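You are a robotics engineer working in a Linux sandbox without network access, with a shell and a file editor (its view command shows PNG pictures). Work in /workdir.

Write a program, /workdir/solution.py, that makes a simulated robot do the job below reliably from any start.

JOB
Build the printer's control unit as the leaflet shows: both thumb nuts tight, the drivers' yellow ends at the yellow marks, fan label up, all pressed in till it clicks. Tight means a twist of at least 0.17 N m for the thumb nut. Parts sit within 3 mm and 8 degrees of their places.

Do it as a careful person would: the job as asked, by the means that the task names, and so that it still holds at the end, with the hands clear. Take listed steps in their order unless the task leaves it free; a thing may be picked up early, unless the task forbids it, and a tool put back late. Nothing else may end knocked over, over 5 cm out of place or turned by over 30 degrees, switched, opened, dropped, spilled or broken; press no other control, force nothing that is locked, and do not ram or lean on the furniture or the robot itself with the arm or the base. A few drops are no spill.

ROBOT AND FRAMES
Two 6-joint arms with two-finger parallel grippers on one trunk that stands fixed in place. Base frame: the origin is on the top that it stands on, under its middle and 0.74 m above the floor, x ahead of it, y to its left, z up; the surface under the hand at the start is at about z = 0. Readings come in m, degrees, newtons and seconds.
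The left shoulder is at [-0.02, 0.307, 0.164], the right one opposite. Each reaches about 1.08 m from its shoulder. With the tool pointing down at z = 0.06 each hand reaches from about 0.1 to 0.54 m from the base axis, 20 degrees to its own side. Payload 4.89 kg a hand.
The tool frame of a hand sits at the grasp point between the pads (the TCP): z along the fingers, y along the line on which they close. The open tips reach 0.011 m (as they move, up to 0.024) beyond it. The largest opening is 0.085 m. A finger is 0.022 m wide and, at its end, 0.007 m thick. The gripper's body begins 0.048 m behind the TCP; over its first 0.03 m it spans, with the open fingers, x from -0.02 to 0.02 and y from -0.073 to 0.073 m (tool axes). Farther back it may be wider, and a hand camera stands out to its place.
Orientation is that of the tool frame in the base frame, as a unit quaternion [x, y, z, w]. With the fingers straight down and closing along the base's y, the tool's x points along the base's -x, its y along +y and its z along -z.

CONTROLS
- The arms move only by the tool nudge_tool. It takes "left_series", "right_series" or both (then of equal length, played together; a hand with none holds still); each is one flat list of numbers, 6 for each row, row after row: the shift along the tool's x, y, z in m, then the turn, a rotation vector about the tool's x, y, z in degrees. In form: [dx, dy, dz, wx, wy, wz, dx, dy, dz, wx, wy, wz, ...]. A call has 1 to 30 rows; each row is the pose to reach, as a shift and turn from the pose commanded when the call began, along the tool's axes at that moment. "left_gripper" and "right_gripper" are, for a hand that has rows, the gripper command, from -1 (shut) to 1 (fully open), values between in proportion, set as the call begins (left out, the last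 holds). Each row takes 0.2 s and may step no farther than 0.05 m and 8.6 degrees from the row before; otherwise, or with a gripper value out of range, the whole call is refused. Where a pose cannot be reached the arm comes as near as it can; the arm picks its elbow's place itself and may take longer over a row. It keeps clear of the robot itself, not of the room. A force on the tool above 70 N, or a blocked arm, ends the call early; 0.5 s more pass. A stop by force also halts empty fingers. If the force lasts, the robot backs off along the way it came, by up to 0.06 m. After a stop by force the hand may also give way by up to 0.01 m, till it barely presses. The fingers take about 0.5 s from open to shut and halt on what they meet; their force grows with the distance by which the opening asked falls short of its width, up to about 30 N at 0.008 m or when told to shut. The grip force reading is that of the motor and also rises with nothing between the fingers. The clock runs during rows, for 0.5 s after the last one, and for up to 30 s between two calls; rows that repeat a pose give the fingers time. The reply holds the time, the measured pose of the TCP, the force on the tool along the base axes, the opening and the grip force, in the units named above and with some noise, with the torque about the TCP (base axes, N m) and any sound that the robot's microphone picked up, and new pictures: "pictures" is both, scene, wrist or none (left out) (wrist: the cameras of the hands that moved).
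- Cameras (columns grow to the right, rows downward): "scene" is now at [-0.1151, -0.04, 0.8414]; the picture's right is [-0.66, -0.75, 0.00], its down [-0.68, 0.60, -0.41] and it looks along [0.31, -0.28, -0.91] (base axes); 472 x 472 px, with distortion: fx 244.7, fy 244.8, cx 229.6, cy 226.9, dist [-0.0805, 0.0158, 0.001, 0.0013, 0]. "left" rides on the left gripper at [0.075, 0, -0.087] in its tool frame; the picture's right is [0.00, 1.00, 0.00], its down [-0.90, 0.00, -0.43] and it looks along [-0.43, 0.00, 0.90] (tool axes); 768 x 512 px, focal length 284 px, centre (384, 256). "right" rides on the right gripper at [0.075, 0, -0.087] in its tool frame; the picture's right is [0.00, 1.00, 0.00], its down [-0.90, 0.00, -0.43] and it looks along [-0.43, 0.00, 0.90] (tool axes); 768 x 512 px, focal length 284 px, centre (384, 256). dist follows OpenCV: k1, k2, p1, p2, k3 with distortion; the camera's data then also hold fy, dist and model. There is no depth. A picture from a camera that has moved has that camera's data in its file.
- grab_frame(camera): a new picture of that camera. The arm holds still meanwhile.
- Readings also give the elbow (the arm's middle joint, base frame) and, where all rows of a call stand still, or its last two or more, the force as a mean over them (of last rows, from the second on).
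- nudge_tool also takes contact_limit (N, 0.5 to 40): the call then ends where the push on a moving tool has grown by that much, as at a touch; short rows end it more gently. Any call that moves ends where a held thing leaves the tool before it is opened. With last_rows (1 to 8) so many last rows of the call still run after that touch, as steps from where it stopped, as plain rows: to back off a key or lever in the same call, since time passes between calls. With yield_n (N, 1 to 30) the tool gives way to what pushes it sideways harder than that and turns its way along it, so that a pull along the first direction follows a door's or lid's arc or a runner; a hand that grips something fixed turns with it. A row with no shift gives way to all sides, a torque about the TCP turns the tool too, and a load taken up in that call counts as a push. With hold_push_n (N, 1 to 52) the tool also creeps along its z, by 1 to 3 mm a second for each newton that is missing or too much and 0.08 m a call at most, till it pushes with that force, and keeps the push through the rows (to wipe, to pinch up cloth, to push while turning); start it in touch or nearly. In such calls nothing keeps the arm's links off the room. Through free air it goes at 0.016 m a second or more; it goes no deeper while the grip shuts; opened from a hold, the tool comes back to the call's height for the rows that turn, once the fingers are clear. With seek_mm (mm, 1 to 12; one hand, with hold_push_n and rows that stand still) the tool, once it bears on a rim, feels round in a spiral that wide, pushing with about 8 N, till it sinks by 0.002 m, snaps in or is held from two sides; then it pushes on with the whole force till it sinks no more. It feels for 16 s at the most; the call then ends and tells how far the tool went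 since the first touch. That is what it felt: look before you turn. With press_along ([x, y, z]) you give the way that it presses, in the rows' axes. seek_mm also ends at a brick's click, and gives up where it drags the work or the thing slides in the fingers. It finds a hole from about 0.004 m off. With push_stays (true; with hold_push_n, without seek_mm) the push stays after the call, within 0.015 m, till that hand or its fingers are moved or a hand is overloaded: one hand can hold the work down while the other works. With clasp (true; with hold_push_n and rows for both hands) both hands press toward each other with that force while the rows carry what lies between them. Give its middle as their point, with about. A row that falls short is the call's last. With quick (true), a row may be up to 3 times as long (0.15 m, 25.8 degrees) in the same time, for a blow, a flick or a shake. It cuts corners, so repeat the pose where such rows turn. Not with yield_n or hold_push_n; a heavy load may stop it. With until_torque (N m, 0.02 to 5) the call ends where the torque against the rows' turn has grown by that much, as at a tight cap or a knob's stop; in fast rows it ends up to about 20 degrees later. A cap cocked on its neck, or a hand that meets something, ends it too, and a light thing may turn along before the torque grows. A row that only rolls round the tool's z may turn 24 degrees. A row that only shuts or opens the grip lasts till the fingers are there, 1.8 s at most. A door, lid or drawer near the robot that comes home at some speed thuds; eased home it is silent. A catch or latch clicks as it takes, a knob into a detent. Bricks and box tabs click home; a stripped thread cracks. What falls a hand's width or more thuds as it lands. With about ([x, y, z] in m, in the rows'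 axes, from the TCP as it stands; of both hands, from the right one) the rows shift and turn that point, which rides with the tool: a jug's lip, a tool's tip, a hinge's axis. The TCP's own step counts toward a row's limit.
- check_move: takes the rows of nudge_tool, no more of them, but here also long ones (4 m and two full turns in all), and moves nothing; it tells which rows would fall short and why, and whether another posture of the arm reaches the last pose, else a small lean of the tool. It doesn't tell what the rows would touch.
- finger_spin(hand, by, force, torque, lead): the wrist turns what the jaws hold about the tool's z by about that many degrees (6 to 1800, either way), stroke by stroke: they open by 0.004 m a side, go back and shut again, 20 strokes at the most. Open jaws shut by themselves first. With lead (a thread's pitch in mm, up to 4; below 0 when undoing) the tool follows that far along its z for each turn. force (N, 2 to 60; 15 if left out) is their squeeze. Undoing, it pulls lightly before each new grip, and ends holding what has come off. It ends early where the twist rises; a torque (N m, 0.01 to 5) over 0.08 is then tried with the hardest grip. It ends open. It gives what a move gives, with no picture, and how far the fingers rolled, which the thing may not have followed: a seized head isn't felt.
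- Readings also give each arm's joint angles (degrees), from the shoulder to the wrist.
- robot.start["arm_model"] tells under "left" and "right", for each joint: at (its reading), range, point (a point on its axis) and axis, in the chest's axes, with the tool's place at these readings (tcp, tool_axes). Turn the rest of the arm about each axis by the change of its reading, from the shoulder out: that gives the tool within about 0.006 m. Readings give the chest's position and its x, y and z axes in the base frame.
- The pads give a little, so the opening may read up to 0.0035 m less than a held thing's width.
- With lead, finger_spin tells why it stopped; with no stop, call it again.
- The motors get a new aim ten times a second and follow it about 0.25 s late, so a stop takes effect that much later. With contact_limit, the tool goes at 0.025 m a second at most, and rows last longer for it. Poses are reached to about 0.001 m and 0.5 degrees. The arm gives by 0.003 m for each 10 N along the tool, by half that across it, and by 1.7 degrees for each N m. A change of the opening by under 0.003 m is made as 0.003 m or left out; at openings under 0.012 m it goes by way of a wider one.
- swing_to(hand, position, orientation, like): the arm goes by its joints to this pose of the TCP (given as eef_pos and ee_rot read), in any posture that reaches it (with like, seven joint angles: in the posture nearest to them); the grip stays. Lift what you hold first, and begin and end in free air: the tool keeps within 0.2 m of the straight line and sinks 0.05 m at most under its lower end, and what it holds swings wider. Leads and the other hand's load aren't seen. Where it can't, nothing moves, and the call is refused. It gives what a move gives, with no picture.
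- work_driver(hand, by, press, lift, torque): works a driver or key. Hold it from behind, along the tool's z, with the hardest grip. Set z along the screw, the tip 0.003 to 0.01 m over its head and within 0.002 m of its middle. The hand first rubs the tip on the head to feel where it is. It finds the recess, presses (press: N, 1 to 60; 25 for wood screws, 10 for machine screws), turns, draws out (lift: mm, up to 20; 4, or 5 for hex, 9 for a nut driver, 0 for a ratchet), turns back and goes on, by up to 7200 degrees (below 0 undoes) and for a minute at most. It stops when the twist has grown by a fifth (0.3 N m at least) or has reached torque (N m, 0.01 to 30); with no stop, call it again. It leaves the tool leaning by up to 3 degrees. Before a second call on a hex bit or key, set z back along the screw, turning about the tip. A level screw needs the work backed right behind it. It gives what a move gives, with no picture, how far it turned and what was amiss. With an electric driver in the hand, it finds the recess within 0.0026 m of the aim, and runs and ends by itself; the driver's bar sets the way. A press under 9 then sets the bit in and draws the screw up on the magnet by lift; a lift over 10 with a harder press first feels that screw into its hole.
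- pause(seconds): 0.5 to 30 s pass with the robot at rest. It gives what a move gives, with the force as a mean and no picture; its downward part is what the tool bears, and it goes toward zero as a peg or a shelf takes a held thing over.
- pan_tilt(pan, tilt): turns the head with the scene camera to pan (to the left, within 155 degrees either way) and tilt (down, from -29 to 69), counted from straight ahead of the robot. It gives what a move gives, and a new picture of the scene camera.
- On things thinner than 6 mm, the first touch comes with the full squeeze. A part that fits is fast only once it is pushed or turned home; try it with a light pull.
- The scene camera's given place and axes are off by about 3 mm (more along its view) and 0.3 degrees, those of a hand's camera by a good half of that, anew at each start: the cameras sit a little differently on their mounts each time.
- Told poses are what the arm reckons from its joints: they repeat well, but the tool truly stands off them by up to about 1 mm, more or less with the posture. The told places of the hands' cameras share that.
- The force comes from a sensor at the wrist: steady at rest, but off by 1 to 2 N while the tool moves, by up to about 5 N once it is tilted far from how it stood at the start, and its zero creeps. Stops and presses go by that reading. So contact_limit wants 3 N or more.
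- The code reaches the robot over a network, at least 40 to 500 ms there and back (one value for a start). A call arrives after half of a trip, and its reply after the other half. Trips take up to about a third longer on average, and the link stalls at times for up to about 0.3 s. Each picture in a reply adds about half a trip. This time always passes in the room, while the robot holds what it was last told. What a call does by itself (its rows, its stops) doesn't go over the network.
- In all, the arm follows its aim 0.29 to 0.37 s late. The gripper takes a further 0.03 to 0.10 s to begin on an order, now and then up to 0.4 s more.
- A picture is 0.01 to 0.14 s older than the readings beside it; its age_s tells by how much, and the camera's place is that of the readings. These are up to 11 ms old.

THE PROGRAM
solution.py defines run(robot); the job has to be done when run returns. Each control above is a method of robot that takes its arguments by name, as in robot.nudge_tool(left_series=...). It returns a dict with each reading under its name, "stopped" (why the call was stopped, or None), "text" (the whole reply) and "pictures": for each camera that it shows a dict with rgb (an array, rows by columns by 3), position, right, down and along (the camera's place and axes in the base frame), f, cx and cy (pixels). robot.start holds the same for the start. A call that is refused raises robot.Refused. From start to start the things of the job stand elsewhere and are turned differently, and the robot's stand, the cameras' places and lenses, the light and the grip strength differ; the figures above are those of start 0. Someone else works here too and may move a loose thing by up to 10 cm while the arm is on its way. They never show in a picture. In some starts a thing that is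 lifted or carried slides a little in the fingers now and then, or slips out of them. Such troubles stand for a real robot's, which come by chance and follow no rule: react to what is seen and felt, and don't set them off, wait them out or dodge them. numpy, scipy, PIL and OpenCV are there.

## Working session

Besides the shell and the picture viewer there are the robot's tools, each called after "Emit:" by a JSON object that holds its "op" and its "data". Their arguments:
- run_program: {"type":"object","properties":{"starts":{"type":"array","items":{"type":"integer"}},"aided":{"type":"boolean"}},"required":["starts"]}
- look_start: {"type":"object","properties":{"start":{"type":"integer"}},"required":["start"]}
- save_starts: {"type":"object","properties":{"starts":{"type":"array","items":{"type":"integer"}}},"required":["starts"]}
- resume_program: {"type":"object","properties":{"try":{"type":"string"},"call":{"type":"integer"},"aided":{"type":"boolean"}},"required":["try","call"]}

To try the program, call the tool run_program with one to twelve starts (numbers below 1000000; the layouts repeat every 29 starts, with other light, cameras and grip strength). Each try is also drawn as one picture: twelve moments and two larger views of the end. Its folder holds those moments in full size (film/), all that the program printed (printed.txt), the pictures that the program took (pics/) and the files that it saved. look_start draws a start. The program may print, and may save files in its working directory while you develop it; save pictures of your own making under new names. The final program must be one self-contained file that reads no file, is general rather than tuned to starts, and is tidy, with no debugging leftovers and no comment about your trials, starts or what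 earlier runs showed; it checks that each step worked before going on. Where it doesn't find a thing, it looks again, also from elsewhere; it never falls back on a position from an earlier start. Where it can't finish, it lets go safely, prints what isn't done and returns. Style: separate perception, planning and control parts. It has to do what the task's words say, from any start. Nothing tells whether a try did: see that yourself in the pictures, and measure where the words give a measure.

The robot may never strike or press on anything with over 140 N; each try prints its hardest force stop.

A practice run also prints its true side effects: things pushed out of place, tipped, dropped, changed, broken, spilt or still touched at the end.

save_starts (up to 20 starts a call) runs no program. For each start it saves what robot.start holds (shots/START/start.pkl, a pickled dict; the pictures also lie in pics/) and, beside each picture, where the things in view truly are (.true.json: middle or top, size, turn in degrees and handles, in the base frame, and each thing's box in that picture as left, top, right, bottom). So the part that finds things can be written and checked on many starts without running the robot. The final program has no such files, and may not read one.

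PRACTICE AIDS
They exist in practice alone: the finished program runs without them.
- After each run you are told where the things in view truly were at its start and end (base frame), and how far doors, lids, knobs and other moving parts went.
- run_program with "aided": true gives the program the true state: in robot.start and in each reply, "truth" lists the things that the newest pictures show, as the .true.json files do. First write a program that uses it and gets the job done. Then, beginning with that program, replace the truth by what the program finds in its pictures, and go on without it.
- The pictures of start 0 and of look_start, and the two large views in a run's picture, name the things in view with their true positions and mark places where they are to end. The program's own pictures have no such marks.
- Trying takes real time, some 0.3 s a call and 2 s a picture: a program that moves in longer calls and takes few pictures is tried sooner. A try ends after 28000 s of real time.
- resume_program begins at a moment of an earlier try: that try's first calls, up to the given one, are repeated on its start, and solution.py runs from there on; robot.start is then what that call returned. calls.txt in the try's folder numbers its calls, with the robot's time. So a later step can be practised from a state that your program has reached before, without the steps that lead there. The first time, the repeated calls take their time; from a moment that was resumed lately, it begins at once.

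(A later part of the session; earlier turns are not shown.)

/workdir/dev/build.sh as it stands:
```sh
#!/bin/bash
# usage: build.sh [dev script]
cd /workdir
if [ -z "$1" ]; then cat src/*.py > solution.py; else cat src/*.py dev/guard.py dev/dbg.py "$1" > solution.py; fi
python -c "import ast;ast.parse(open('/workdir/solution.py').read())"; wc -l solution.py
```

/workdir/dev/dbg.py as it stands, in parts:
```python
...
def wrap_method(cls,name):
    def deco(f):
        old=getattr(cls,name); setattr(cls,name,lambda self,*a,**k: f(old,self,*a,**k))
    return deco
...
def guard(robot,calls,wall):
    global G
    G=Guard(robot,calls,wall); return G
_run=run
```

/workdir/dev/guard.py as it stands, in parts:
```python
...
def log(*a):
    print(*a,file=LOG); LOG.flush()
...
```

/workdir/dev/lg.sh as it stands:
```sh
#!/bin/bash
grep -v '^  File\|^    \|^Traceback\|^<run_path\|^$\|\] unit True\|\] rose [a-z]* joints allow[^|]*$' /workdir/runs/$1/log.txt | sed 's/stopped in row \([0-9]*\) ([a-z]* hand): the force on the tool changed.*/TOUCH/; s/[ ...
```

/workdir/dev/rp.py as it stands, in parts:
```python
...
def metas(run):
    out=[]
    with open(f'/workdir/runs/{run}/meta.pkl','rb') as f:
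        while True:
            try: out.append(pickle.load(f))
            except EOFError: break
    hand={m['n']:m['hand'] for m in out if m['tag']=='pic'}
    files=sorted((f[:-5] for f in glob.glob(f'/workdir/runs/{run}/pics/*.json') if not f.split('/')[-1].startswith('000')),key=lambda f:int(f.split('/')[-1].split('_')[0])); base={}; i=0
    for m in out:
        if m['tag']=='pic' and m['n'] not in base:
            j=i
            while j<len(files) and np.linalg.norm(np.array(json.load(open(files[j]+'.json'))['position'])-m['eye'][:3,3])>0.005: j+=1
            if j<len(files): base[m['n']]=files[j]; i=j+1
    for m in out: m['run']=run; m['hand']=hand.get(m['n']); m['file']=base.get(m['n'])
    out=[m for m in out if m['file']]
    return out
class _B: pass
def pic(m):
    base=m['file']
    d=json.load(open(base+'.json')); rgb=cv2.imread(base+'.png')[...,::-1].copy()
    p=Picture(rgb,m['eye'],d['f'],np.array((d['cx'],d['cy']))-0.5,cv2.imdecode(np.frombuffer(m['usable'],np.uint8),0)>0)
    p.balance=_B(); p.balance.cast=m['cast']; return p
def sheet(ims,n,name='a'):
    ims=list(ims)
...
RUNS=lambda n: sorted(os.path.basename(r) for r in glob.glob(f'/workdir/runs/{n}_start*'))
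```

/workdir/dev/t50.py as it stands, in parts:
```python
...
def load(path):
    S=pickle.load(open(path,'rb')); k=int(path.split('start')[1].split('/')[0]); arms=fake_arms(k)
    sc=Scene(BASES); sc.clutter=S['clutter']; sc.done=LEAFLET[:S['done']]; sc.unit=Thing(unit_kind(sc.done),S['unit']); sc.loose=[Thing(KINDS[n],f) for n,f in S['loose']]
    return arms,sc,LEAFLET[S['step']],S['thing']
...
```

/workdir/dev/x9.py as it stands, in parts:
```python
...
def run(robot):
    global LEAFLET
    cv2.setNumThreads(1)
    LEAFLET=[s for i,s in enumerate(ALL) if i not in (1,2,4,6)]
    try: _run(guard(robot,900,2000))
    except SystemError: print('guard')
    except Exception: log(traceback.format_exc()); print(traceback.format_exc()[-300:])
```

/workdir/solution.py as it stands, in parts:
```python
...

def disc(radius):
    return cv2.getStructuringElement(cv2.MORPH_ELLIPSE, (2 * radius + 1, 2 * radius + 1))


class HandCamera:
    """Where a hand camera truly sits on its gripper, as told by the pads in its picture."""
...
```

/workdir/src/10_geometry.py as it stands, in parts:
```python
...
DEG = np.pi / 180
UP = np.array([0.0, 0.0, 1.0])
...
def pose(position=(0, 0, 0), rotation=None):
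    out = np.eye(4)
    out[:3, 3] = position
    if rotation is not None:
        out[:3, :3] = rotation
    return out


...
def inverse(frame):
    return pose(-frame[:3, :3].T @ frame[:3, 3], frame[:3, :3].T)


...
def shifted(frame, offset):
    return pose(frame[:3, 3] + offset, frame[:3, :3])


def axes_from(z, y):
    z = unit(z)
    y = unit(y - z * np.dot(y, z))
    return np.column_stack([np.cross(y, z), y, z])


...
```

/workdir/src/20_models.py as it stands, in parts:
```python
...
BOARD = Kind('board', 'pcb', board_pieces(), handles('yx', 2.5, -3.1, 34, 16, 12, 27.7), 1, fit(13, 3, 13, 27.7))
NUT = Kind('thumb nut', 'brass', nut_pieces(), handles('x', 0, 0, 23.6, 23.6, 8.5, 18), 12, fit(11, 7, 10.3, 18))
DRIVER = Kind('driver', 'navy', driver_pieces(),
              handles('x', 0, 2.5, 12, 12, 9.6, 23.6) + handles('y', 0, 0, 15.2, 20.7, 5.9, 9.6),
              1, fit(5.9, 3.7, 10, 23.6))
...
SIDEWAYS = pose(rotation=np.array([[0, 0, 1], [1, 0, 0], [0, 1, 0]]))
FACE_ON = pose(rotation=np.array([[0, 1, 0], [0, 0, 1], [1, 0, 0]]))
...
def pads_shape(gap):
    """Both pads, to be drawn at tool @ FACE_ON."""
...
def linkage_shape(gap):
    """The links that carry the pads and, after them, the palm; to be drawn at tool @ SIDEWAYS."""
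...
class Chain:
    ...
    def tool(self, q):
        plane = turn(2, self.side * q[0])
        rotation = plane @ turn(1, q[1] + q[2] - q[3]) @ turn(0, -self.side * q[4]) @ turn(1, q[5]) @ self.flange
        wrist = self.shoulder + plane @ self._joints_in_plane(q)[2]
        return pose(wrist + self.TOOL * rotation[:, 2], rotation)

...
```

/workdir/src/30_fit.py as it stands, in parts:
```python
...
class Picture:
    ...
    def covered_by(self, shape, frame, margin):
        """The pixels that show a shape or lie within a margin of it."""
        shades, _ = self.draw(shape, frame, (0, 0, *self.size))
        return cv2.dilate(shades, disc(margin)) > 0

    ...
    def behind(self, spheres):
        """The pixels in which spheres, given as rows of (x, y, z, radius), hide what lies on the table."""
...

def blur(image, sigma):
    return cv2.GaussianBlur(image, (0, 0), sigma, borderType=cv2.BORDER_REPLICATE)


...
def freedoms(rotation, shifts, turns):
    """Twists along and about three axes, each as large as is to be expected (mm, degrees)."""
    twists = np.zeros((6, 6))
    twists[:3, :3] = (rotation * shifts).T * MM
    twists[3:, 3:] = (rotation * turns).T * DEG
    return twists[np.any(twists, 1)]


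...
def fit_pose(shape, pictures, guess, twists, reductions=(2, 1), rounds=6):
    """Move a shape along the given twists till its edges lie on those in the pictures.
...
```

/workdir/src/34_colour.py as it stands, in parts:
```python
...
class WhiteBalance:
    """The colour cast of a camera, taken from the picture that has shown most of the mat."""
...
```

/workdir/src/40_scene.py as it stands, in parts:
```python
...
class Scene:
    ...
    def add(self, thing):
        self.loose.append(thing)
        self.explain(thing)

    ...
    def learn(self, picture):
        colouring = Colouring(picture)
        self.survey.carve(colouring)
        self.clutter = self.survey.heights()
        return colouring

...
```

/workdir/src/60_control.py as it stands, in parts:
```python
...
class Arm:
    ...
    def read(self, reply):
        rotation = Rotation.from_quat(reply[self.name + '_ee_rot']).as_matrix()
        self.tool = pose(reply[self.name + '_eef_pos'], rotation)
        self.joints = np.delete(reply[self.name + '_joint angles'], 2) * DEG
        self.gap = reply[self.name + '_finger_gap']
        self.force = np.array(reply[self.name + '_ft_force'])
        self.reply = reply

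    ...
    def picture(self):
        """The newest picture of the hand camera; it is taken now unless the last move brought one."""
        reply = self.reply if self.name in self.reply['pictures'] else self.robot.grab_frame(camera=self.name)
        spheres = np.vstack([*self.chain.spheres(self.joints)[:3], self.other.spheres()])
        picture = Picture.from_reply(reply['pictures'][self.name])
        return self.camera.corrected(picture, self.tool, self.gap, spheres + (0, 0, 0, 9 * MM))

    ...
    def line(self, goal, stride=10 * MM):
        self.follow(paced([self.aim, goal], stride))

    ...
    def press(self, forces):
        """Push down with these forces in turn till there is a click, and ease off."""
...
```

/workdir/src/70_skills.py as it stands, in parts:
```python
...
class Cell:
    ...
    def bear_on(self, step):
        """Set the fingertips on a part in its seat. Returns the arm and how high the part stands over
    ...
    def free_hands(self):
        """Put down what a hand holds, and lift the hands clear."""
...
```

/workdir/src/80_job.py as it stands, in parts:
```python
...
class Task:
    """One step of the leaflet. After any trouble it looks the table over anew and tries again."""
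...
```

```bash
cd /workdir; cat > dev/t98.py <<'E'
exec(open('/workdir/dev/rp.py').read())
for r in RUNS('018'):
    ms=metas(r)
    for h in ('left','right'):
        P=[m for m in ms if m['tag']=='pic' and m['hand']==h]
        A=[];b=[];C=[];c=[]
        R0=axes_from(np.array([-0.43,0,0.903]),np.array([-0.903,0,-0.43]))
        for m in P:
            d=json.load(open(m['file']+'.json')); T=m['tool']; eye=pose(d['position'],axes_from(d['along'],np.array(d['down'],float)))
            A.append(np.hstack([T[:3,:3],np.eye(3)])); b.append(eye[:3,3]-T[:3,3])
            c.append(Rotation.from_matrix(eye[:3,:3]@(T[:3,:3]@R0).T).as_rotvec(degrees=True))
        A=np.vstack(A); b=np.concatenate(b); c=np.concatenate(c)
        x=np.linalg.lstsq(A,b,rcond=None)[0]; y=np.linalg.lstsq(A,c,rcond=None)[0]
        print(r[-3:],h[0],len(P),'m',(x[:3]*1e3).round(2),'e',(x[3:]*1e3).round(1),'rms',(np.std(A@x-b)*1e3).round(2),'| rot',y[:3].round(2),y[3:].round(2),np.std(A@y-c).round(3),'f',d['f'],d['cx'],d['cy'])
E
python dev/t98.py | sed 's/  */ /g'; cat runs/018_start131/pics/$(ls runs/018_start131/pics | grep json | sed -n 8p); echo; cat start0/pics/000_left.json
```

```text
120 l 30 m [ 75.02 -0.07 -87.23] e [0.3 0.3 0.1] rms 0.16 | rot [-0.02 -0.04 0.05] [-0.07 0.04 0.07] 0.04 f 284.2 384.0 256.0
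120 r 65 m [ 75.05 0.03 -87.19] e [-0.3 -0.8 0.3] rms 0.17 | rot [-0. -0.02 0.03] [-0.04 0.01 0.05] 0.051 f 284.2 384.0 256.0
129 l 3 m [ 74.38 -4.93 -78.93] e [-1.2 6.3 7.7] rms 0.2 | rot [ 0.2 0.73 -0.86] [ 0.27 -0.61 -1.34] 0.304 f 284.2 384.0 256.0
129 r 5 m [12.42 -0.29 83.31] e [ 0.8 -0.2 182.4] rms 0.49 | rot [ 9.17 -0.07 -24.81] [ 0.17 -0.1 -26.41] 0.222 f 284.2 384.0 256.0
130 l 17 m [ 75.03 0.01 -87.23] e [ 0.3 -0.1 0.1] rms 0.17 | rot [-0.03 -0.02 0.11] [-0.05 0.11 0.09] 0.033 f 284.2 384.0 256.0
130 r 62 m [ 75.15 0.02 -87.36] e [-0.6 -0.3 0.1] rms 0.17 | rot [ 0. -0.04 -0.01] [-0.02 0.11 -0.05] 0.046 f 284.2 384.0 256.0
131 l 55 m [ 75.1 0.01 -87.38] e [-0.1 -0.5 -0. ] rms 0.17 | rot [-0. -0.03 0. ] [ 0.07 -0.09 -0.02] 0.042 f 284.2 384.0 256.0
131 r 49 m [ 75.13 -0.01 -87.34] e [-0.4 0.9 0.2] rms 0.18 | rot [-0. -0.02 0.01] [ 0.08 -0.09 -0.01] 0.046 f 284.2 384.0 256.0
132 l 59 m [ 75.04 -0.02 -87.24] e [0. 0.5 0.1] rms 0.17 | rot [-0.01 -0.01 -0.02] [ 0.03 -0.02 -0.01] 0.044 f 284.2 384.0 256.0
132 r 40 m [ 75.04 0.01 -87.14] e [ 0.6 -0.7 0.3] rms 0.16 | rot [ 0.01 -0.03 -0.02] [ 0.06 -0.01 -0.02] 0.047 f 284.2 384.0 256.0
133 l 53 m [ 75.06 -0. -87.17] e [-0.2 0.4 0.2] rms 0.16 | rot [-0.01 -0.01 -0. ] [-0.01 -0.04 0.04] 0.045 f 284.2 384.0 256.0
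133 r 32 m [ 75.14 0.02 -87.37] e [ 0.8 -0.3 0.1] rms 0.18 | rot [ 0.01 -0.04 -0.01] [-0. -0.03 0.01] 0.042 f 284.2 384.0 256.0
134 l 43 m [ 75.07 -0.02 -87.17] e [0.1 0.3 0.2] rms 0.17 | rot [ 0.01 -0.03 -0.02] [ 0.03 -0.04 -0.06] 0.041 f 284.2 384.0 256.0
134 r 35 m [ 75.02 0. -87.15] e [ 0.3 -0.6 0.3] rms 0.17 | rot [-0.04 -0.02 0.07] [ 0.02 -0.04 0.03] 0.044 f 284.2 384.0 256.0
136 l 53 m [ 75.09 -0.01 -87.34] e [-0.3 0.1 -0. ] rms 0.17 | rot [-0.01 -0.03 0.02] [ 0.04 -0.05 0.08] 0.043 f 284.2 384.0 256.0
136 r 40 m [ 76.12 -0.02 -86.73] e [0.7 0.3 0.2] rms 0.17 | rot [-0. -0.04 -0. ] [ 0.05 -0.02 0.07] 0.045 f 284.2 384.0 256.0
137 l 51 m [ 75.06 0. -87.44] e [-0.3 0.2 -0.1] rms 0.17 | rot [ 0. -0.02 -0.02] [-0.02 0.02 -0.04] 0.046 f 284.2 384.0 256.0
137 r 43 m [ 75.07 0.07 -87.21] e [0.6 0. 0.2] rms 0.17 | rot [ 0.02 -0.02 -0.03] [-0.01 0.02 -0.05] 0.041 f 284.2 384.0 256.0
138 l 35 m [ 75.05 -0.07 -87.33] e [-0.4 0.1 -0. ] rms 0.18 | rot [-0. -0.02 -0. ] [0.02 0.01 0.02] 0.041 f 284.2 384.0 256.0
138 r 50 m [ 74.97 0. -86.91] e [0.6 0.4 0.6] rms 0.17 | rot [-0. -0.02 -0. ] [0.01 0.01 0.02] 0.04 f 284.2 384.0 256.0
{"position": [0.3701, -0.2284, 0.408], "right": [-0.7066, 0.7076, -0.0039], "down": [0.7037, 0.7034, 0.1002], "along": [0.0737, 0.0681, -0.995], "f": 284.2, "cx": 384.0, "cy": 256.0, "age_s": 0.105}
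{"position": [0.4787, -0.0918, 0.3721], "right": [-0.0027, 1.0, -0.0], "down": [0.9036, 0.0025, 0.4284], "along": [0.4284, 0.0011, -0.9036], "f": 284.2, "cx": 384.0, "cy": 256.0, "age_s": 0.108}
```

```bash
cd /workdir; cat > dev/t99.py <<'E'
exec(open('/workdir/dev/rp.py').read())
a=25.4*DEG; MOUNT=pose((0.07505,0,-0.08725),axes_from(np.array([-np.sin(a),0,np.cos(a)]),np.array([-np.cos(a),0,-np.sin(a)])))
for r in RUNS('018'):
    ms=metas(r); out={'left':[],'right':[]}; op={'left':[],'right':[]}
    for m in ms:
        if m['tag']=='pic':
            closed=m['gap']<0.06; D=(out if closed else op)[m['hand']]
            if len(D)>=5: continue
            p=pic(m); T=m['tool']; p.eye=T@MOUNT; p.usable=~p.covered_by(linkage_shape(m['gap']),T@SIDEWAYS,0)
            f,l=fit_pose(pads_shape(m['gap']),[p],T@FACE_ON,freedoms(T[:3,:3],(2,2,0 if closed else 2),(0,0,0)),(3,2,1))
            D.append((*((inverse(T)@f)[:3,3]*1e3),l))
    for h in out:
        A=np.array(op[h]); B=np.array(out[h]).reshape(-1,4)
        print(r[-3:],h[0],'open',np.median(A,0)[:3].round(2),A.std(0)[:3].round(2),'shut x',B[:,0].round(1),'y',B[:,1].round(1))
E
python dev/t99.py | sed 's/  */ /g'
```

```text
120 l open [0.86 0.84 0.55] [0.05 0.03 0.11] shut x [0.4 0.4 0.5 1.1 0.8] y [1. 1. 0.5 0.3 1.2]
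120 r open [-0.35 -1.22 1.26] [0.04 0.02 0.06] shut x [ 1.1 -1.7 -0.5 -0.4 1.3] y [-1.8 -1.2 -1.3 -1.5 -1.7]
129 l open [ 2.25 -1.51 -3.2 ] [0.96 0.18 1.77] shut x [] y []
129 r open [ 0.26 -1.17 0.42] [0.05 0.01 0.06] shut x [] y []
130 l open [ 1.93 -0.28 0.05] [0.06 0.02 0.14] shut x [] y []
130 r open [0.44 0.36 0.98] [0.03 0.02 0.09] shut x [ 0.3 0.2 -2. -1.5 -0.5] y [0.4 0.4 0.4 0.3 0.4]
131 l open [ 1.09 -1.15 -1.43] [0.04 0.02 0.08] shut x [-0.8 -0.7 -0.7 -0.1 0.1] y [-1.2 -1.2 -1.3 -1.6 -1.7]
131 r open [ 2.03 0.36 -2.93] [0.07 0.03 0.07] shut x [-0.1 -0.5 -0.2 -0.1 -0.4] y [0.3 0.4 0.4 0.4 0.6]
132 l open [-1.86 0.46 1.44] [0.04 0.02 0.06] shut x [-1.6 -1.6 0.2 -1. -2.3] y [ 0.4 0.4 1. -0.1 0.4]
132 r open [-1.64 -1.55 2.29] [0.04 0.02 0.04] shut x [-1.9 -1.2 -1.2] y [-1.7 -1.7 -1.7]
133 l open [ 0.28 -2.13 -0.7 ] [0.04 0.02 0.07] shut x [-0.6 -0.5 -1. -0.4 0.2] y [-2.2 -2.2 -2.1 -2.1 -2.6]
133 r open [-0.67 0.23 -0.22] [0.04 0.01 0.05] shut x [-1.5] y [0.3]
134 l open [-0.15 -1.72 1.11] [0.06 0.04 0.09] shut x [-0.7 -0.7 -0.4 1.6 0.6] y [-1.6 -1.6 -2. -2.3 -2.3]
134 r open [ 0.83 -0.5 0.03] [0.04 0.01 0.1 ] shut x [-0.1 -0.6 -1. ] y [-0.6 -0.5 -0.4]
136 l open [-1.04 -0.04 1.37] [0.1 0.03 0.18] shut x [-0.6 -0.5 -0.5 0.2 -1.4] y [ 0. 0. -0. -0.6 -0.1]
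136 r open [ 2.83 -0.62 -0.5 ] [0.05 0.02 0.09] shut x [2.] y [-0.6]
137 l open [-0.24 0.64 -0.08] [0.04 0.02 0.12] shut x [-0.8 -0.7 -1.5 -1.7 0.4] y [0.7 0.7 0.7 0.7 1.2]
137 r open [-1.07 -1.2 1.36] [0.03 0.01 0.04] shut x [-1.4 -0.7 -1.8] y [-1.4 -1.4 -1.3]
138 l open [ 0.87 -0.17 2.01] [0.05 0.04 0.16] shut x [ 2. 2. 0. -1.2 -0.5] y [ 0.5 0.5 -0.3 -0.1 -0.1]
138 r open [ 2.07 0.79 -3.33] [0.03 0.02 0.1 ] shut x [ 0.6 -0.4 -0.4 -0.3 0.6] y [0.8 1. 1. 0.8 0.8]
```

```bash
cd /workdir; cat > src/32_camera.py <<'E'


class HandCamera:
    """Where a hand camera truly sits on its gripper, as told by the pads in its picture."""

    def __init__(self, picture, tool, gap):
        picture.usable = ~picture.covered_by(linkage_shape(gap), tool @ SIDEWAYS, 0)
        twists = freedoms(tool[:3, :3], (2, 2, 2), (0, 0, 0))
        pads, _ = fit_pose(pads_shape(gap), [picture], tool @ FACE_ON, twists, (3, 2, 1))
        self.mount, self.balance = FACE_ON @ inverse(pads) @ picture.eye, WhiteBalance()

    def corrected(self, picture, tool, gap, spheres):
        """The picture with its camera's true place, and with the gripper and these spheres left out."""
        picture.eye = tool @ self.mount
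        picture.usable = ~(picture.covered_by(linkage_shape(gap), tool @ SIDEWAYS, 4)
                           | picture.covered_by(pads_shape(gap), tool @ FACE_ON, 2) | picture.behind(spheres))
        picture.balance = self.balance
        self.balance.learn(picture)
        return picture
E
grep -n "camera\.\(error\|likeness\)" src/*.py dev/dbg.py; ls runs/018_start131/pics | head -5
python - <<'E'
import re
s=open('/workdir/dev/rp.py').read()
s=s.replace("""    hand={m['n']:m['hand'] for m in out if m['tag']=='pic'}
""","""    hand={m['n']:m['hand'] for m in out if m['tag']=='pic'}; pm={m['n']:m for m in out if m['tag']=='pic'}
""")
s=s.replace(">0.005: j+=1",">0.009: j+=1")
s=s.replace("""    out=[m for m in out if m['file']]
""","""    out=[m for m in out if m['file']]
    if int(run[:3])<=18:
        mount={}
        for h in ('left','right'):
            m=next(m for m in out if m['tag']=='pic' and m['hand']==h); p=pic(m); mount[h]=HandCamera(p,m['tool'],m['gap']).mount
        for m in out: m['eye']=pm[m['n']]['tool']@mount[m['hand']]; m['gap']=pm[m['n']]['gap']
    else:
        for m in out: m['gap']=pm[m['n']]['gap']
""")
open('/workdir/dev/rp.py','w').write(s)
E
time python dev/t93.py 018 board,driver,radio | sed 's/  */ /g'
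```

```text
000_left.json
000_left.png
000_right.json
000_right.png
000_scene.jsonTraceback (most recent call last):
  File "/workdir/dev/t93.py", line 6, in <module>
    for m in metas(r):
             ~~~~~^^^
  File "<string>", line 22, in metas
  File "/workdir/src/32_camera.py", line 7, in __init__
    picture.usable = ~picture.covered_by(linkage_shape(gap), tool @ SIDEWAYS, 0)
                      ~~~~~~~~~~~~~~~~~~^^^^^^^^^^^^^^^^^^^^^^^^^^^^^^^^^^^^^^^^
  File "/workdir/src/30_fit.py", line 97, in covered_by
    return cv2.dilate(shades, disc(margin)) > 0
                              ^^^^
NameError: name 'disc' is not defined

real	0m0.630s
user	0m0.768s
sys	0m0.055s
```

```bash
cd /workdir; python - <<'E'
s=open('src/30_fit.py').read()
s=s.replace('''def blur(image, sigma):''','''def disc(radius):
    return cv2.getStructuringElement(cv2.MORPH_ELLIPSE, (2 * radius + 1, 2 * radius + 1))


def blur(image, sigma):''')
open('src/30_fit.py','w').write(s)
E
time python dev/t93.py 018 board,driver,radio | sed 's/  */ /g'
```

```text
120 20 board 0.66 [ 0.3 0.4 -0.1] [0. 3.5 0. ] ERR [-0.4 0.2 -0.3] -0.6
120 21 board 0.65 [0.4 0.3 0. ] [ 0. 3.6 -0. ] ERR [-0.2 -0.8 0.3] -0.7
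120 50 driver 0.43 [-0.9 -0.1 -0.3] [-0. -0. 0.] ERR [-1.9 -0.5 -0.3] -0.8
130 20 board 0.68 [ 0.2 -0.4 4.3] [-0. 0. -0.] ERR [-0.2 -0.5 -1.9] -0.9
130 21 board 0.76 [0.5 0. 6.3] [-0. -1.1 0. ] ERR [-0.3 0.4 -0.5] 0.0
131 19 board 0.63 [-0.9 -0.8 0.5] [ 0. -0. 0.] ERR [-0.2 -0.8 2.3] 0.2
131 84 driver 0.77 [ 0.1 -0.6 0.1] [-0. -0. -0.] ERR [ 0. -0.8 0.7] 6.9
131 204 driver 0.78 [-0.3 -0. -0. ] [-0. 0. 0.] ERR [-1.2 0.5 1.5] -6.5
133 21 board 0.76 [ 0.7 -0. -0.8] [0. 0. 0.] ERR [1.9 0.7 2. ] 0.1
133 232 radio NONE 0.26 [0. 0. 0.] [0. 0. 0.] ERR [-0.8 -0.6 -0. ] 0.3
133 233 radio 0.44 [ 5.4 -1.4 8.8] [-0. 11. 0.] ERR [ 1.5 -1.2 9.4] 11.1
133 265 radio NONE 0.33 [0. 0. 0.] [0. 0. 0.] ERR [-1. -0.6 0.5] 0.2
133 275 radio 0.74 [-0.7 0.1 -0.5] [0. 0. 0.] ERR [-0.4 0.4 0.7] -6.9
136 153 radio 0.71 [-0.8 1.4 0.4] [-0. 1.5 0. ] ERR [ 1.8 1.8 -2.3] -9.8
138 209 radio 0.77 [-0.2 0. 4.5] [-0. 0. -0.] ERR [-1.2 0.3 1.5] 0.1
138 210 radio 0.7 [ 0.1 -0. 4.3] [ 0. -0. 0.] ERR [-0.1 0.7 1.5] 0.1
175 [-0.25 0.01 0.27 0.05 0.77] [0.39 0.29 0.4 0.28 0.77]
real	1m25.637s
user	1m50.054s
sys	0m0.567s
```

```bash
cd /workdir; cat > dev/x11.py <<'E'
SEEN=set()
@wrap_method(Task,'secure')
def _(old,self):
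    if self.is_fast and self.kind not in SEEN and self.kind not in (BOARD,NUT,DRIVER):
        SEEN.add(self.kind); arm,tool=self.cell.bear_on(self.step); arm.clicked=False
        if tool is not None: arm.press([36])
        arm.line(shifted(arm.aim,UP*0.02))
    return old(self)
@wrap_method(Task,'carry_out')
def _(old,self):
    if not old(self):
        print('FAILED',self.kind.name)
        try: self.cell.free_hands()
        except Trouble: pass
    return True
Task.ATTEMPTS=2
ALL=list(LEAFLET)
def run(robot):
    global LEAFLET
    cv2.setNumThreads(1)
    LEAFLET=[ALL[i] for i in (0,8,9,10,13,14,15,16)]
    try: _run(guard(robot,700,1700))
    except SystemError: print('guard')
    except Exception: log(traceback.format_exc()); print(traceback.format_exc()[-300:])
E
dev/build.sh dev/x11.py
```

```text
2343 solution.py
```

Emit:
{"op": "run_program", "data": {"starts": [145,146,148,150,151,152], "aided": true}}

```text
start 145: the program ran to its end; ended at 1710 s after 697 calls; force stops 0; side effects: none; picture: runs/019_start145/film.png
truly, at the start (base frame, m): controller chassis middle [0.31, -0.488, 0.02], turned -90.0 degrees; control board middle [0.101, -0.225, 0.014], turned -144.0 degrees; stepper driver middle [0.163, -0.6, 0.007], turned 54.0 degrees; stepper driver middle [0.089, -0.649, 0.007], turned 177.0 degrees; stepper driver middle [0.233, -0.733, 0.007], turned -40.0 degrees; stepper driver middle [0.395, -0.727, 0.007], turned -109.0 degrees; stepper driver middle [0.343, -0.743, 0.007], turned -22.0 degrees; terminal block middle [0.393, -0.678, 0.007], turned 54.0 degrees; terminal block middle [0.464, -0.522, 0.007], turned 139.0 degrees; terminal block middle [0.402, -0.795, 0.007], turned -58.0 degrees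; blade fuse middle [0.431, -0.474, 0.003], turned 175.0 degrees; blade fuse middle [0.628, -0.14, 0.003], turned 82.0 degrees; relay middle [0.425, 0.007, 0.008], turned 138.0 degrees; radio module middle [0.481, -0.183, 0.009], turned -45.0 degrees; thumb nut middle [0.502, -0.359, 0.009], turned -114.0 degrees; thumb nut middle [0.448, -0.303, 0.009], turned -28.0 degrees
truly, at the end (base frame, m): controller chassis middle [0.31, -0.486, 0.02], turned -90.0 degrees; control board middle [0.31, -0.436, 0.028], turned -90.0 degrees; stepper driver middle [0.163, -0.6, 0.007], turned 54.0 degrees; stepper driver middle [0.089, -0.649, 0.007], turned 177.0 degrees; stepper driver middle [0.233, -0.733, 0.007], turned -40.0 degrees; stepper driver middle [0.395, -0.727, 0.007], turned -109.0 degrees; terminal block middle [0.274, -0.39, 0.028], turned 90.0 degrees; terminal block middle [0.464, -0.522, 0.007], turned 139.0 degrees; blade fuse middle [0.426, -0.481, 0.003], turned -91.0 degrees; blade fuse middle [0.545, -0.117, 0.003], turned 30.0 degrees; relay middle [0.387, -0.098, 0.012], turned 150.0 degrees; radio module middle [0.291, -0.24, 0.019], turned -30.0 degrees; thumb nut middle [0.502, -0.359, 0.009], turned -114.0 degrees; thumb nut middle [0.448, -0.303, 0.009], turned -28.0 degrees; fan bridge middle [0.31, -0.436, 0.039], turned -90.0 degrees; board fan middle [0.31, -0.436, 0.068], turned -1.0 degrees
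board: the board is not where it was
radio: the radio does not go in
radio: the radio does not go in
FAILED radio
relay: the relay does not go in
relay: the relay does not go in
FAILED relay
red fuse: the fuse stand is not where it was
red fuse: the fuse stand is not where it was
FAILED red fuse
blue fuse: the right arm did not get there (stopped in row 9 (right hand): the arm was blocked (hand on something outside); the commanded pose is now the measured one)
blue fuse: the blue fuse has slid too far in the fingers
FAILED blue fuse
fan bridge: the right arm did not get there (stopped in row 3 (right hand): the held thing left the tool; the commanded pose is now the measured one)
fan: the right arm did not get there (stopped in row 3 (right hand): the held thing left the tool; the commanded pose is now the measured one)
The control unit is built.

start 146: the program ran to its end; ended at 1636 s after 646 calls; force stops 0; side effects: none; picture: runs/019_start146/film.png
truly, at the start (base frame, m): controller chassis middle [0.269, -0.082, 0.02], turned 83.0 degrees; control board middle [0.181, 0.228, 0.014], turned -46.0 degrees; stepper driver middle [0.092, -0.308, 0.007], turned 85.0 degrees; stepper driver middle [0.259, -0.309, 0.007], turned 11.0 degrees; terminal block middle [0.347, -0.331, 0.007], turned -153.0 degrees; terminal block middle [0.147, -0.134, 0.007], turned -85.0 degrees; terminal block middle [0.144, -0.235, 0.007], turned 144.0 degrees; blade fuse middle [0.436, -0.116, 0.003], turned 83.0 degrees; relay middle [0.323, 0.306, 0.008], turned -148.0 degrees; radio module middle [0.436, 0.198, 0.009], turned 42.0 degrees; thumb nut middle [0.445, -0.057, 0.009], turned 121.0 degrees; thumb nut middle [0.42, 0.011, 0.009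], turned 34.0 degrees; fan bridge middle [0.512, -0.331, 0.026], turned 85.0 degrees; board fan middle [0.441, -0.208, 0.008], turned 55.0 degrees; control unit leaflet middle [0.595, -0.048, 0.133], turned -90.0 degrees; fuse stand middle [0.353, 0.131, 0.006], turned -90.0 degrees
truly, at the end (base frame, m): controller chassis middle [0.269, -0.084, 0.02], turned 83.0 degrees; control board middle [0.264, -0.133, 0.028], turned 83.0 degrees; stepper driver middle [0.138, -0.321, 0.007], turned -110.0 degrees; stepper driver middle [0.092, -0.308, 0.007], turned 85.0 degrees; stepper driver middle [0.188, -0.397, 0.007], turned -54.0 degrees; stepper driver middle [0.259, -0.309, 0.007], turned 11.0 degrees; stepper driver middle [0.311, -0.431, 0.007], turned 39.0 degrees; terminal block middle [0.294, -0.183, 0.028], turned 83.0 degrees; terminal block middle [0.147, -0.134, 0.007], turned -85.0 degrees; terminal block middle [0.144, -0.235, 0.007], turned 144.0 degrees; blade fuse middle [0.324, 0.251, 0.003], turned 30.0 degrees; blade fuse middle [0.406, -0.119, 0.003], turned 90.0 degrees; relay middle [0.252, 0.157, 0.012], turned 150.0 degrees; radio module middle [0.438, 0.23, 0.019], turned -31.0 degrees; thumb nut middle [0.445, -0.057, 0.009], turned 121.0 degrees; thumb nut middle [0.42, 0.011, 0.009], turned 34.0 degrees
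radio: the radio does not go in
radio: the radio is not in its opening
FAILED radio
relay: the relay does not go in
relay: the relay does not go in
FAILED relay
red fuse: the fuse stand is not where it was
red fuse: the fuse stand is not where it was
FAILED red fuse
blue fuse: the fuse stand is not where it was
blue fuse: the fuse stand is not where it was
FAILED blue fuse
fan bridge: the left arm did not get there (stopped in row 3 (left hand): the held thing left the tool; the commanded pose is now the measured one)
fan: the left arm did not get there (stopped in row 3 (left hand): the held thing left the tool; the commanded pose is now the measured one)
The control unit is built.

start 148: the program ran to its end; ended at 1372 s after 484 calls; force stops 0; side effects: none; picture: runs/019_start148/film.png
truly, at the start (base frame, m): controller chassis middle [0.327, -0.132, 0.02], turned -92.0 degrees; control board middle [0.22, 0.215, 0.014], turned 132.0 degrees; stepper driver middle [0.234, -0.341, 0.007], turned -5.0 degrees; stepper driver middle [0.186, -0.346, 0.012], turned -113.0 degrees; stepper driver middle [0.195, -0.434, 0.007], turned 21.0 degrees; stepper driver middle [0.343, -0.348, 0.007], turned -94.0 degrees; stepper driver middle [0.371, -0.386, 0.012], turned -113.0 degrees; terminal block middle [0.291, -0.342, 0.007], turned 92.0 degrees; terminal block middle [0.342, -0.471, 0.007], turned 67.0 degrees; terminal block middle [0.433, -0.461, 0.007], turned 39.0 degrees; blade fuse middle [0.352, 0.144, 0.003], turned -37.0 degrees; blade fuse middle [0.455, -0.245, 0.003], turned 110.0 degrees; relay middle [0.274, 0.086, 0.008], turned -128.0 degrees; radio module middle [0.16, -0.068, 0.009], turned 68.0 degrees; thumb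 nut middle [0.501, -0.106, 0.009], turned 21.0 degrees; thumb nut middle [0.507, 0.1, 0.009], turned 140.0 degrees
truly, at the end (base frame, m): controller chassis middle [0.327, -0.132, 0.02], turned -92.0 degrees; control board middle [0.329, -0.083, 0.028], turned -91.0 degrees; stepper driver middle [0.234, -0.341, 0.007], turned -5.0 degrees; stepper driver middle [0.186, -0.346, 0.012], turned -113.0 degrees; stepper driver middle [0.195, -0.434, 0.007], turned 21.0 degrees; stepper driver middle [0.343, -0.348, 0.007], turned -94.0 degrees; stepper driver middle [0.371, -0.386, 0.012], turned -113.0 degrees; terminal block middle [0.291, -0.342, 0.007], turned 92.0 degrees; terminal block middle [0.342, -0.471, 0.007], turned 67.0 degrees; terminal block middle [0.294, -0.036, 0.028], turned -92.0 degrees; blade fuse middle [0.401, 0.088, 0.007], turned -80.0 degrees; blade fuse middle [0.407, 0.043, 0.004], turned 92.0 degrees; relay middle [0.266, 0.106, 0.012], turned -121.0 degrees; radio module middle [0.16, -0.068, 0.009], turned 68.0 degrees; thumb nut middle [0.501, -0.106, 0.009], turned 21.0 degrees; thumb nut middle [0.507, 0.1, 0.009], turned 140.0 degrees
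radio: the radio is not in the fingers as it should be
radio: the radio is not in its opening
FAILED radio
relay: no relay is in sight and within reach
relay: the relay is not in its opening
FAILED relay
red fuse: the red fuse does not go in
red fuse: no way for the right arm
FAILED red fuse
blue fuse: the blue fuse is not where it was
blue fuse: the blue fuse is not where it was
FAILED blue fuse
fan bridge: no way for the right arm
fan bridge: the right arm did not get there (stopped in row 3 (right hand): the held thing left the tool; the commanded pose is now the measured one)
FAILED fan bridge
fan: the left arm did not get there (stopped in row 3 (left hand): the held thing left the tool; the commanded pose is now the measured one)
The control unit is built.

start 150: the program ran to its end; ended at 1613 s after 622 calls; force stops 0; side effects: none; picture: runs/019_start150/film.png
truly, at the start (base frame, m): controller chassis middle [0.273, -0.094, 0.02], turned -90.0 degrees; control board middle [0.131, 0.222, 0.014], turned -104.0 degrees; stepper driver middle [0.129, -0.262, 0.007], turned 3.0 degrees; stepper driver middle [0.16, -0.204, 0.007], turned 148.0 degrees; stepper driver middle [0.281, -0.306, 0.007], turned 136.0 degrees; terminal block middle [0.176, -0.296, 0.007], turned 18.0 degrees; terminal block middle [0.12, -0.14, 0.007], turned 32.0 degrees; terminal block middle [0.404, -0.253, 0.007], turned -175.0 degrees; blade fuse middle [0.159, -0.078, 0.003], turned -131.0 degrees; blade fuse middle [0.33, 0.247, 0.003], turned -95.0 degrees; relay middle [0.143, 0.043, 0.008], turned 72.0 degrees; radio module middle [0.445, 0.242, 0.009], turned 131.0 degrees; thumb nut middle [0.39, -0.064, 0.009], turned -42.0 degrees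; thumb nut middle [0.432, 0.033, 0.009], turned -109.0 degrees; fan bridge middle [0.4, -0.366, 0.026], turned -50.0 degrees; board fan middle [0.428, -0.148, 0.008], turned -69.0 degrees
truly, at the end (base frame, m): controller chassis middle [0.273, -0.093, 0.02], turned -90.0 degrees; control board middle [0.273, -0.044, 0.028], turned -90.0 degrees; stepper driver middle [0.129, -0.262, 0.007], turned 3.0 degrees; stepper driver middle [0.16, -0.204, 0.007], turned 148.0 degrees; stepper driver middle [0.188, -0.39, 0.007], turned 94.0 degrees; stepper driver middle [0.281, -0.306, 0.007], turned 136.0 degrees; stepper driver middle [0.228, -0.347, 0.007], turned -170.0 degrees; terminal block middle [0.176, -0.296, 0.007], turned 18.0 degrees; terminal block middle [0.12, -0.14, 0.007], turned 32.0 degrees; terminal block middle [0.237, 0.002, 0.028], turned -90.0 degrees; blade fuse middle [0.125, -0.056, 0.003], turned -131.0 degrees; blade fuse middle [0.347, 0.124, 0.014], turned 91.0 degrees; relay middle [0.118, 0.07, 0.012], turned -61.0 degrees; radio module middle [0.466, 0.134, 0.019], turned 120.0 degrees; thumb nut middle [0.39, -0.064, 0.009], turned -42.0 degrees; thumb nut middle [0.432, 0.033, 0.009], turned -109.0 degrees
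radio: the radio does not go in
radio: the radio does not go in
FAILED radio
relay: the relay does not go in
relay: the relay does not go in
FAILED relay
red fuse: the fuse stand is not where it was
red fuse: the fuse stand is not where it was
FAILED red fuse
blue fuse: the fuse stand is not where it was
blue fuse: the blue fuse is not where it was
FAILED blue fuse
fan bridge: the left arm did not get there (stopped in row 3 (left hand): the held thing left the tool; the commanded pose is now the measured one)
fan: the left arm did not get there (stopped in row 3 (left hand): the held thing left the tool; the commanded pose is now the measured one)
The control unit is built.

start 151: the program ran to its end; ended at 1441 s after 562 calls; force stops 0; side effects: none; picture: runs/019_start151/film.png
truly, at the start (base frame, m): controller chassis middle [0.323, -0.444, 0.02], turned -90.0 degrees; control board middle [0.118, -0.219, 0.014], turned 56.0 degrees; stepper driver middle [0.109, -0.599, 0.007], turned -78.0 degrees; stepper driver middle [0.211, -0.712, 0.007], turned 2.0 degrees; stepper driver middle [0.374, -0.713, 0.007], turned 23.0 degrees; stepper driver middle [0.326, -0.668, 0.007], turned -130.0 degrees; stepper driver middle [0.371, -0.785, 0.007], turned 138.0 degrees; terminal block middle [0.48, -0.774, 0.007], turned 92.0 degrees; terminal block middle [0.157, -0.766, 0.007], turned 168.0 degrees; terminal block middle [0.546, -0.735, 0.007], turned -82.0 degrees; blade fuse middle [0.28, -0.248, 0.003], turned -103.0 degrees; blade fuse middle [0.474, -0.213, 0.003], turned 49.0 degrees; relay middle [0.48, -0.165, 0.008], turned 28.0 degrees; radio module middle [0.294, -0.146, 0.009], turned 167.0 degrees; thumb nut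 middle [0.457, -0.35, 0.009], turned 113.0 degrees; thumb nut middle [0.507, -0.347, 0.009], turned 144.0 degrees
truly, at the end (base frame, m): controller chassis middle [0.323, -0.443, 0.02], turned -90.0 degrees; control board middle [0.323, -0.393, 0.028], turned -90.0 degrees; stepper driver middle [0.109, -0.599, 0.007], turned -78.0 degrees; stepper driver middle [0.211, -0.712, 0.007], turned 2.0 degrees; stepper driver middle [0.326, -0.668, 0.007], turned -130.0 degrees; terminal block middle [0.287, -0.347, 0.028], turned -90.0 degrees; blade fuse middle [0.403, -0.221, 0.007], turned 70.0 degrees; blade fuse middle [0.503, -0.132, 0.003], turned 48.0 degrees; relay middle [0.413, -0.102, 0.012], turned -1.0 degrees; radio module middle [0.299, -0.15, 0.019], turned 179.0 degrees; thumb nut middle [0.457, -0.35, 0.009], turned 113.0 degrees; fan bridge middle [0.323, -0.393, 0.039], turned -90.0 degrees; board fan middle [0.323, -0.393, 0.068], turned -90.0 degrees; fuse stand middle [0.403, -0.217, 0.006], turned -90.0 degrees; winder base middle [0.318, 0.361, 0.041], turned -90.0 degrees; control unit leaflet middle [0.642, -0.414, 0.133], turned -90.0 degrees
radio: the radio does not go in
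radio: the radio does not go in
FAILED radio
relay: no relay is in sight and within reach
relay: the relay does not go in
FAILED relay
red fuse: the fuse stand is not where it was
red fuse: the red fuse is not where it was
FAILED red fuse
blue fuse: the fuse stand is not where it was
blue fuse: the fuse stand is not where it was
FAILED blue fuse
fan bridge: the right arm did not get there (stopped in row 3 (right hand): the held thing left the tool; the commanded pose is now the measured one)
fan: the right arm did not get there (stopped in row 3 (right hand): the held thing left the tool; the commanded pose is now the measured one)
The control unit is built.

start 152: the program ran to its end; ended at 1626 s after 700 calls; force stops 0; side effects: none; picture: runs/019_start152/film.png
truly, at the start (base frame, m): controller chassis middle [0.266, -0.09, 0.02], turned -90.0 degrees; control board middle [0.053, 0.194, 0.014], turned 43.0 degrees; stepper driver middle [0.16, -0.244, 0.007], turned -93.0 degrees; stepper driver middle [0.095, -0.229, 0.007], turned -146.0 degrees; stepper driver middle [0.329, -0.351, 0.007], turned -164.0 degrees; stepper driver middle [0.281, -0.298, 0.012], turned -85.0 degrees; terminal block middle [0.327, -0.295, 0.007], turned 127.0 degrees; terminal block middle [0.121, -0.144, 0.007], turned -54.0 degrees; blade fuse middle [0.231, 0.283, 0.003], turned 80.0 degrees; blade fuse middle [0.129, -0.064, 0.003], turned -166.0 degrees; relay middle [0.425, 0.179, 0.008], turned 54.0 degrees; radio module middle [0.26, 0.206, 0.009], turned 96.0 degrees; thumb nut middle [0.45, 0.025, 0.009], turned 93.0 degrees; thumb nut middle [0.399, 0.054, 0.009], turned -75.0 degrees; fan bridge middle [0.406, -0.355, 0.026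], turned 178.0 degrees; board fan middle [0.433, -0.089, 0.008], turned -60.0 degrees
truly, at the end (base frame, m): controller chassis middle [0.266, -0.088, 0.02], turned -90.0 degrees; control board middle [0.266, -0.038, 0.028], turned -90.0 degrees; stepper driver middle [0.16, -0.244, 0.007], turned -93.0 degrees; stepper driver middle [0.095, -0.229, 0.007], turned -146.0 degrees; stepper driver middle [0.329, -0.351, 0.007], turned -164.0 degrees; stepper driver middle [0.281, -0.298, 0.012], turned -85.0 degrees; stepper driver middle [0.156, -0.294, 0.007], turned -64.0 degrees; terminal block middle [0.207, -0.353, 0.007], turned -166.0 degrees; terminal block middle [0.23, 0.008, 0.028], turned -90.0 degrees; terminal block middle [0.121, -0.144, 0.007], turned -54.0 degrees; blade fuse middle [0.352, 0.127, 0.007], turned -103.0 degrees; blade fuse middle [0.36, 0.166, 0.007], turned 88.0 degrees; relay middle [0.361, 0.25, 0.012], turned 2.0 degrees; radio module middle [0.242, 0.153, 0.019], turned 120.0 degrees; thumb nut middle [0.45, 0.025, 0.009], turned 93.0 degrees; thumb nut middle [0.399, 0.054, 0.009], turned -75.0 degrees
radio: the radio does not go in
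radio: the radio does not go in
FAILED radio
relay: the relay does not go in
relay: the relay does not go in
FAILED relay
red fuse: the fuse stand is not where it was
red fuse: the red fuse is not where it was
FAILED red fuse
blue fuse: the fuse stand is not where it was
blue fuse: the blue fuse is not where it was
FAILED blue fuse
fan bridge: the left arm did not get there (stopped in row 3 (left hand): the held thing left the tool; the commanded pose is now the measured one)
fan: the left arm did not get there (stopped in row 3 (left hand): the held thing left the tool; the commanded pose is now the measured one)
guard
```

```bash
cd /workdir; for s in 145 150 151; do dev/lg.sh 019_start$s 150 | awk '/===== radio/,/===== terminal/' | grep -E "inhand|refit|feel|feed|walled|press|picked|final" | head -48 | grep -v "^$" | awk 'NR<=22'; echo; done
```

```text
[51 188s] picked 0.0167
[52 191s] inhand radio 0.92 [-0.3 -0.1 0.] [0. -0. 0.]
[56 200s] plan radio right final lean 0 0 w 16.9 area 160 [0.3074 -0.491] 0.3s
[62 218s] picked 0.0173
[63 220s] inhand radio 0.76 [0. 0. 0.2] [0. -0. 0.]
[63 220s] refit chassis True 0.57 [-0.3 0.5 0.] [0. 0. -0.] z 0.0 1.4s
[64 224s] inhand radio 0.71 [0.2 -0. 0.2] [0. -0. 0.]
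[64 224s] refit chassis True 0.52 [0.3 -0.2 -0.] [0. 0. -0.] z 0.0 1.9s
[95 286s] feel radio False rim 5.7 probes 29 moved [-0.7 0.1 1.5] F [0.2 1. -0.4]
[95 286s] feed radio False short 0.0 calls 30 [0.2 0. 7.2] [-0.2 0.1 -0.1] tool [0. 0.2 -0.]
[96 286s] inhand radio 0.67 [0.2 -0. 0.2] [0. 0. 0.]
[96 286s] refit chassis True 0.54 [0. -0.8 0.] [0. 0. -0.1] z 0.0 2.0s
[127 349s] feel radio False rim 5.5 probes 29 moved [-0.3 -0.3 1.6] F [0.4 -0.4 0.]
[127 349s] feed radio False short 0.0 calls 30 [-0.1 0.1 7.1] [0.3 -0.2 0.1] tool [0.1 -0.1 -0.]
[128 352s] inhand radio 0.86 [0.3 -0. 0.1] [-0. 0. -0.]
[147 411s] refit chassis True 0.64 [-0. -0. -0.7] [0. 0. -0.1] z 0.0 0.4s
[148 415s] plan radio right final lean 0 0 w 16.9 area 160 [0.3079 -0.4911] 0.3s
[153 426s] picked 0.0173
[155 433s] inhand radio 0.76 [0.3 0.1 0.3] [0. 0. 0.]
[155 433s] refit chassis True 0.57 [-0.6 -0.8 -0.] [0. 0. -0.1] z 0.0 1.1s
[156 436s] inhand radio 0.69 [0.4 -0. 0.3] [0. 0. 0.]
[156 436s] refit chassis True 0.56 [-0. 0.2 0.] [0. 0. -0.] z 0.0 1.8s

[33 119s] picked 0.0172
[34 122s] inhand radio 0.9 [0.1 0.1 0.1] [-0. -0. -0.]
[38 131s] plan radio left final lean 0 0 w 16.9 area 160 [0.271 -0.0963] 0.3s
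[44 144s] picked 0.0172
[46 150s] inhand radio 0.78 [-0.2 -0.1 0.2] [-0. -0. -0.]
[46 150s] refit chassis True 0.59 [0.1 -1.2 0.] [0. 0. -0.3] z 0.0 0.4s
[47 153s] inhand radio 0.73 [-0. -0.1 0.2] [0. -0. -0.]
[47 153s] refit chassis True 0.58 [-0.5 -0.1 0.] [0. 0. -0.1] z 0.0 2.2s
[78 220s] feel radio False rim 5.1 probes 29 moved [0.2 -0.4 1.9] F [0.6 0.9 -0.6]
[78 220s] feed radio False short 0.0 calls 30 [-0.4 0.1 7.] [-0.1 0. -0.] tool [0.1 -0.4 -0.]
[79 220s] inhand radio 0.67 [-0.1 0. 0.1] [0. -0. -0.]
[79 220s] refit chassis True 0.56 [-0.3 1.1 -0.] [0. 0. 0.3] z 0.0 1.3s
[110 286s] feel radio False rim 5.5 probes 29 moved [0.4 -0.9 1.8] F [0.1 0.6 -0.4]
[110 286s] feed radio False short 0.0 calls 30 [-0.3 0.5 7.3] [0.1 0.2 0.1] tool [0.5 -0.3 -0.]
[112 293s] inhand radio 0.78 [-0.2 0.1 0.2] [0. -0. 0.]
[130 350s] refit chassis True 0.69 [1.2 -0.1 -0.1] [0. 0. 0.1] z 0.0 0.6s
[131 354s] plan radio left final lean 0 0 w 16.9 area 160 [0.2717 -0.0962] 0.3s
[138 377s] picked 0.0172
[140 383s] inhand radio 0.83 [0.3 0.1 0.3] [0. -0. -0.]
[140 383s] refit chassis True 0.59 [-0.2 -0.9 -0.] [0. 0. -0.3] z 0.0 2.0s
[141 387s] inhand radio 0.81 [0.4 0. 0.3] [0. -0. 0.]
[141 387s] refit chassis True 0.57 [-0.2 0. 0.] [0. 0. -0.1] z 0.0 1.5s

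[32 111s] picked 0.0168
[33 115s] inhand radio 0.89 [0.3 -0.1 0.2] [-0. 0. 0.]
[37 123s] plan radio right final lean 0 0 w 16.9 area 160 [0.3205 -0.447] 0.5s
[44 143s] picked 0.0172
[46 150s] inhand radio 0.75 [0.3 0. 0.3] [-0. 0. -0.]
[46 150s] refit chassis True 0.58 [-1.1 0.1 0.] [0. 0. 0.2] z 0.0 1.4s
[47 154s] inhand radio 0.62 [0.5 -0. 0.3] [0. -0. 0.]
[47 154s] refit chassis True 0.57 [0.2 0.3 -0.] [0. 0. 0.] z 0.0 1.6s
[78 217s] feel radio False rim 5.2 probes 29 moved [-0.8 -0.2 1.6] F [0.4 -0.9 0.2]
[78 217s] feed radio False short 0.0 calls 30 [0.1 -0.4 6.8] [-0. -0.2 -0.1] tool [-0.4 0.1 -0.]
[79 217s] inhand radio 0.69 [0.6 0. 0.2] [0. 0. -0.]
[79 217s] refit chassis True 0.56 [0.1 -1.2 0.] [0. 0. -0.2] z 0.0 1.6s
[110 280s] feel radio False rim 5.7 probes 29 moved [0.3 0.1 2.2] F [0.6 0.5 -0.6]
[110 280s] feed radio False short 0.0 calls 30 [0.1 0.1 7.9] [-0. -0.2 0.1] tool [0. 0.1 -0.]
[112 288s] inhand radio 0.52 [0.1 0. 0.2] [0. 0. 0.]
[132 350s] refit chassis True 0.68 [-0.5 -0.6 1.7] [0. 0. 0.1] z 0.0 0.7s
[133 354s] plan radio right final lean 0 0 w 16.9 area 160 [0.321 -0.4456] 0.3s
[138 365s] picked 0.0172
[139 368s] inhand radio 0.84 [0.2 -0. 0.2] [-0. 0. 0.]
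[139 368s] refit chassis True 0.59 [-0.2 -0.5 0.] [0. 0. -0.2] z 0.0 0.8s
[140 372s] inhand radio 0.74 [0.2 -0. 0.2] [-0. -0. -0.]
[140 372s] refit chassis True 0.56 [0. -0.4 -0.] [0. 0. 0.] z 0.0 1.3s
```

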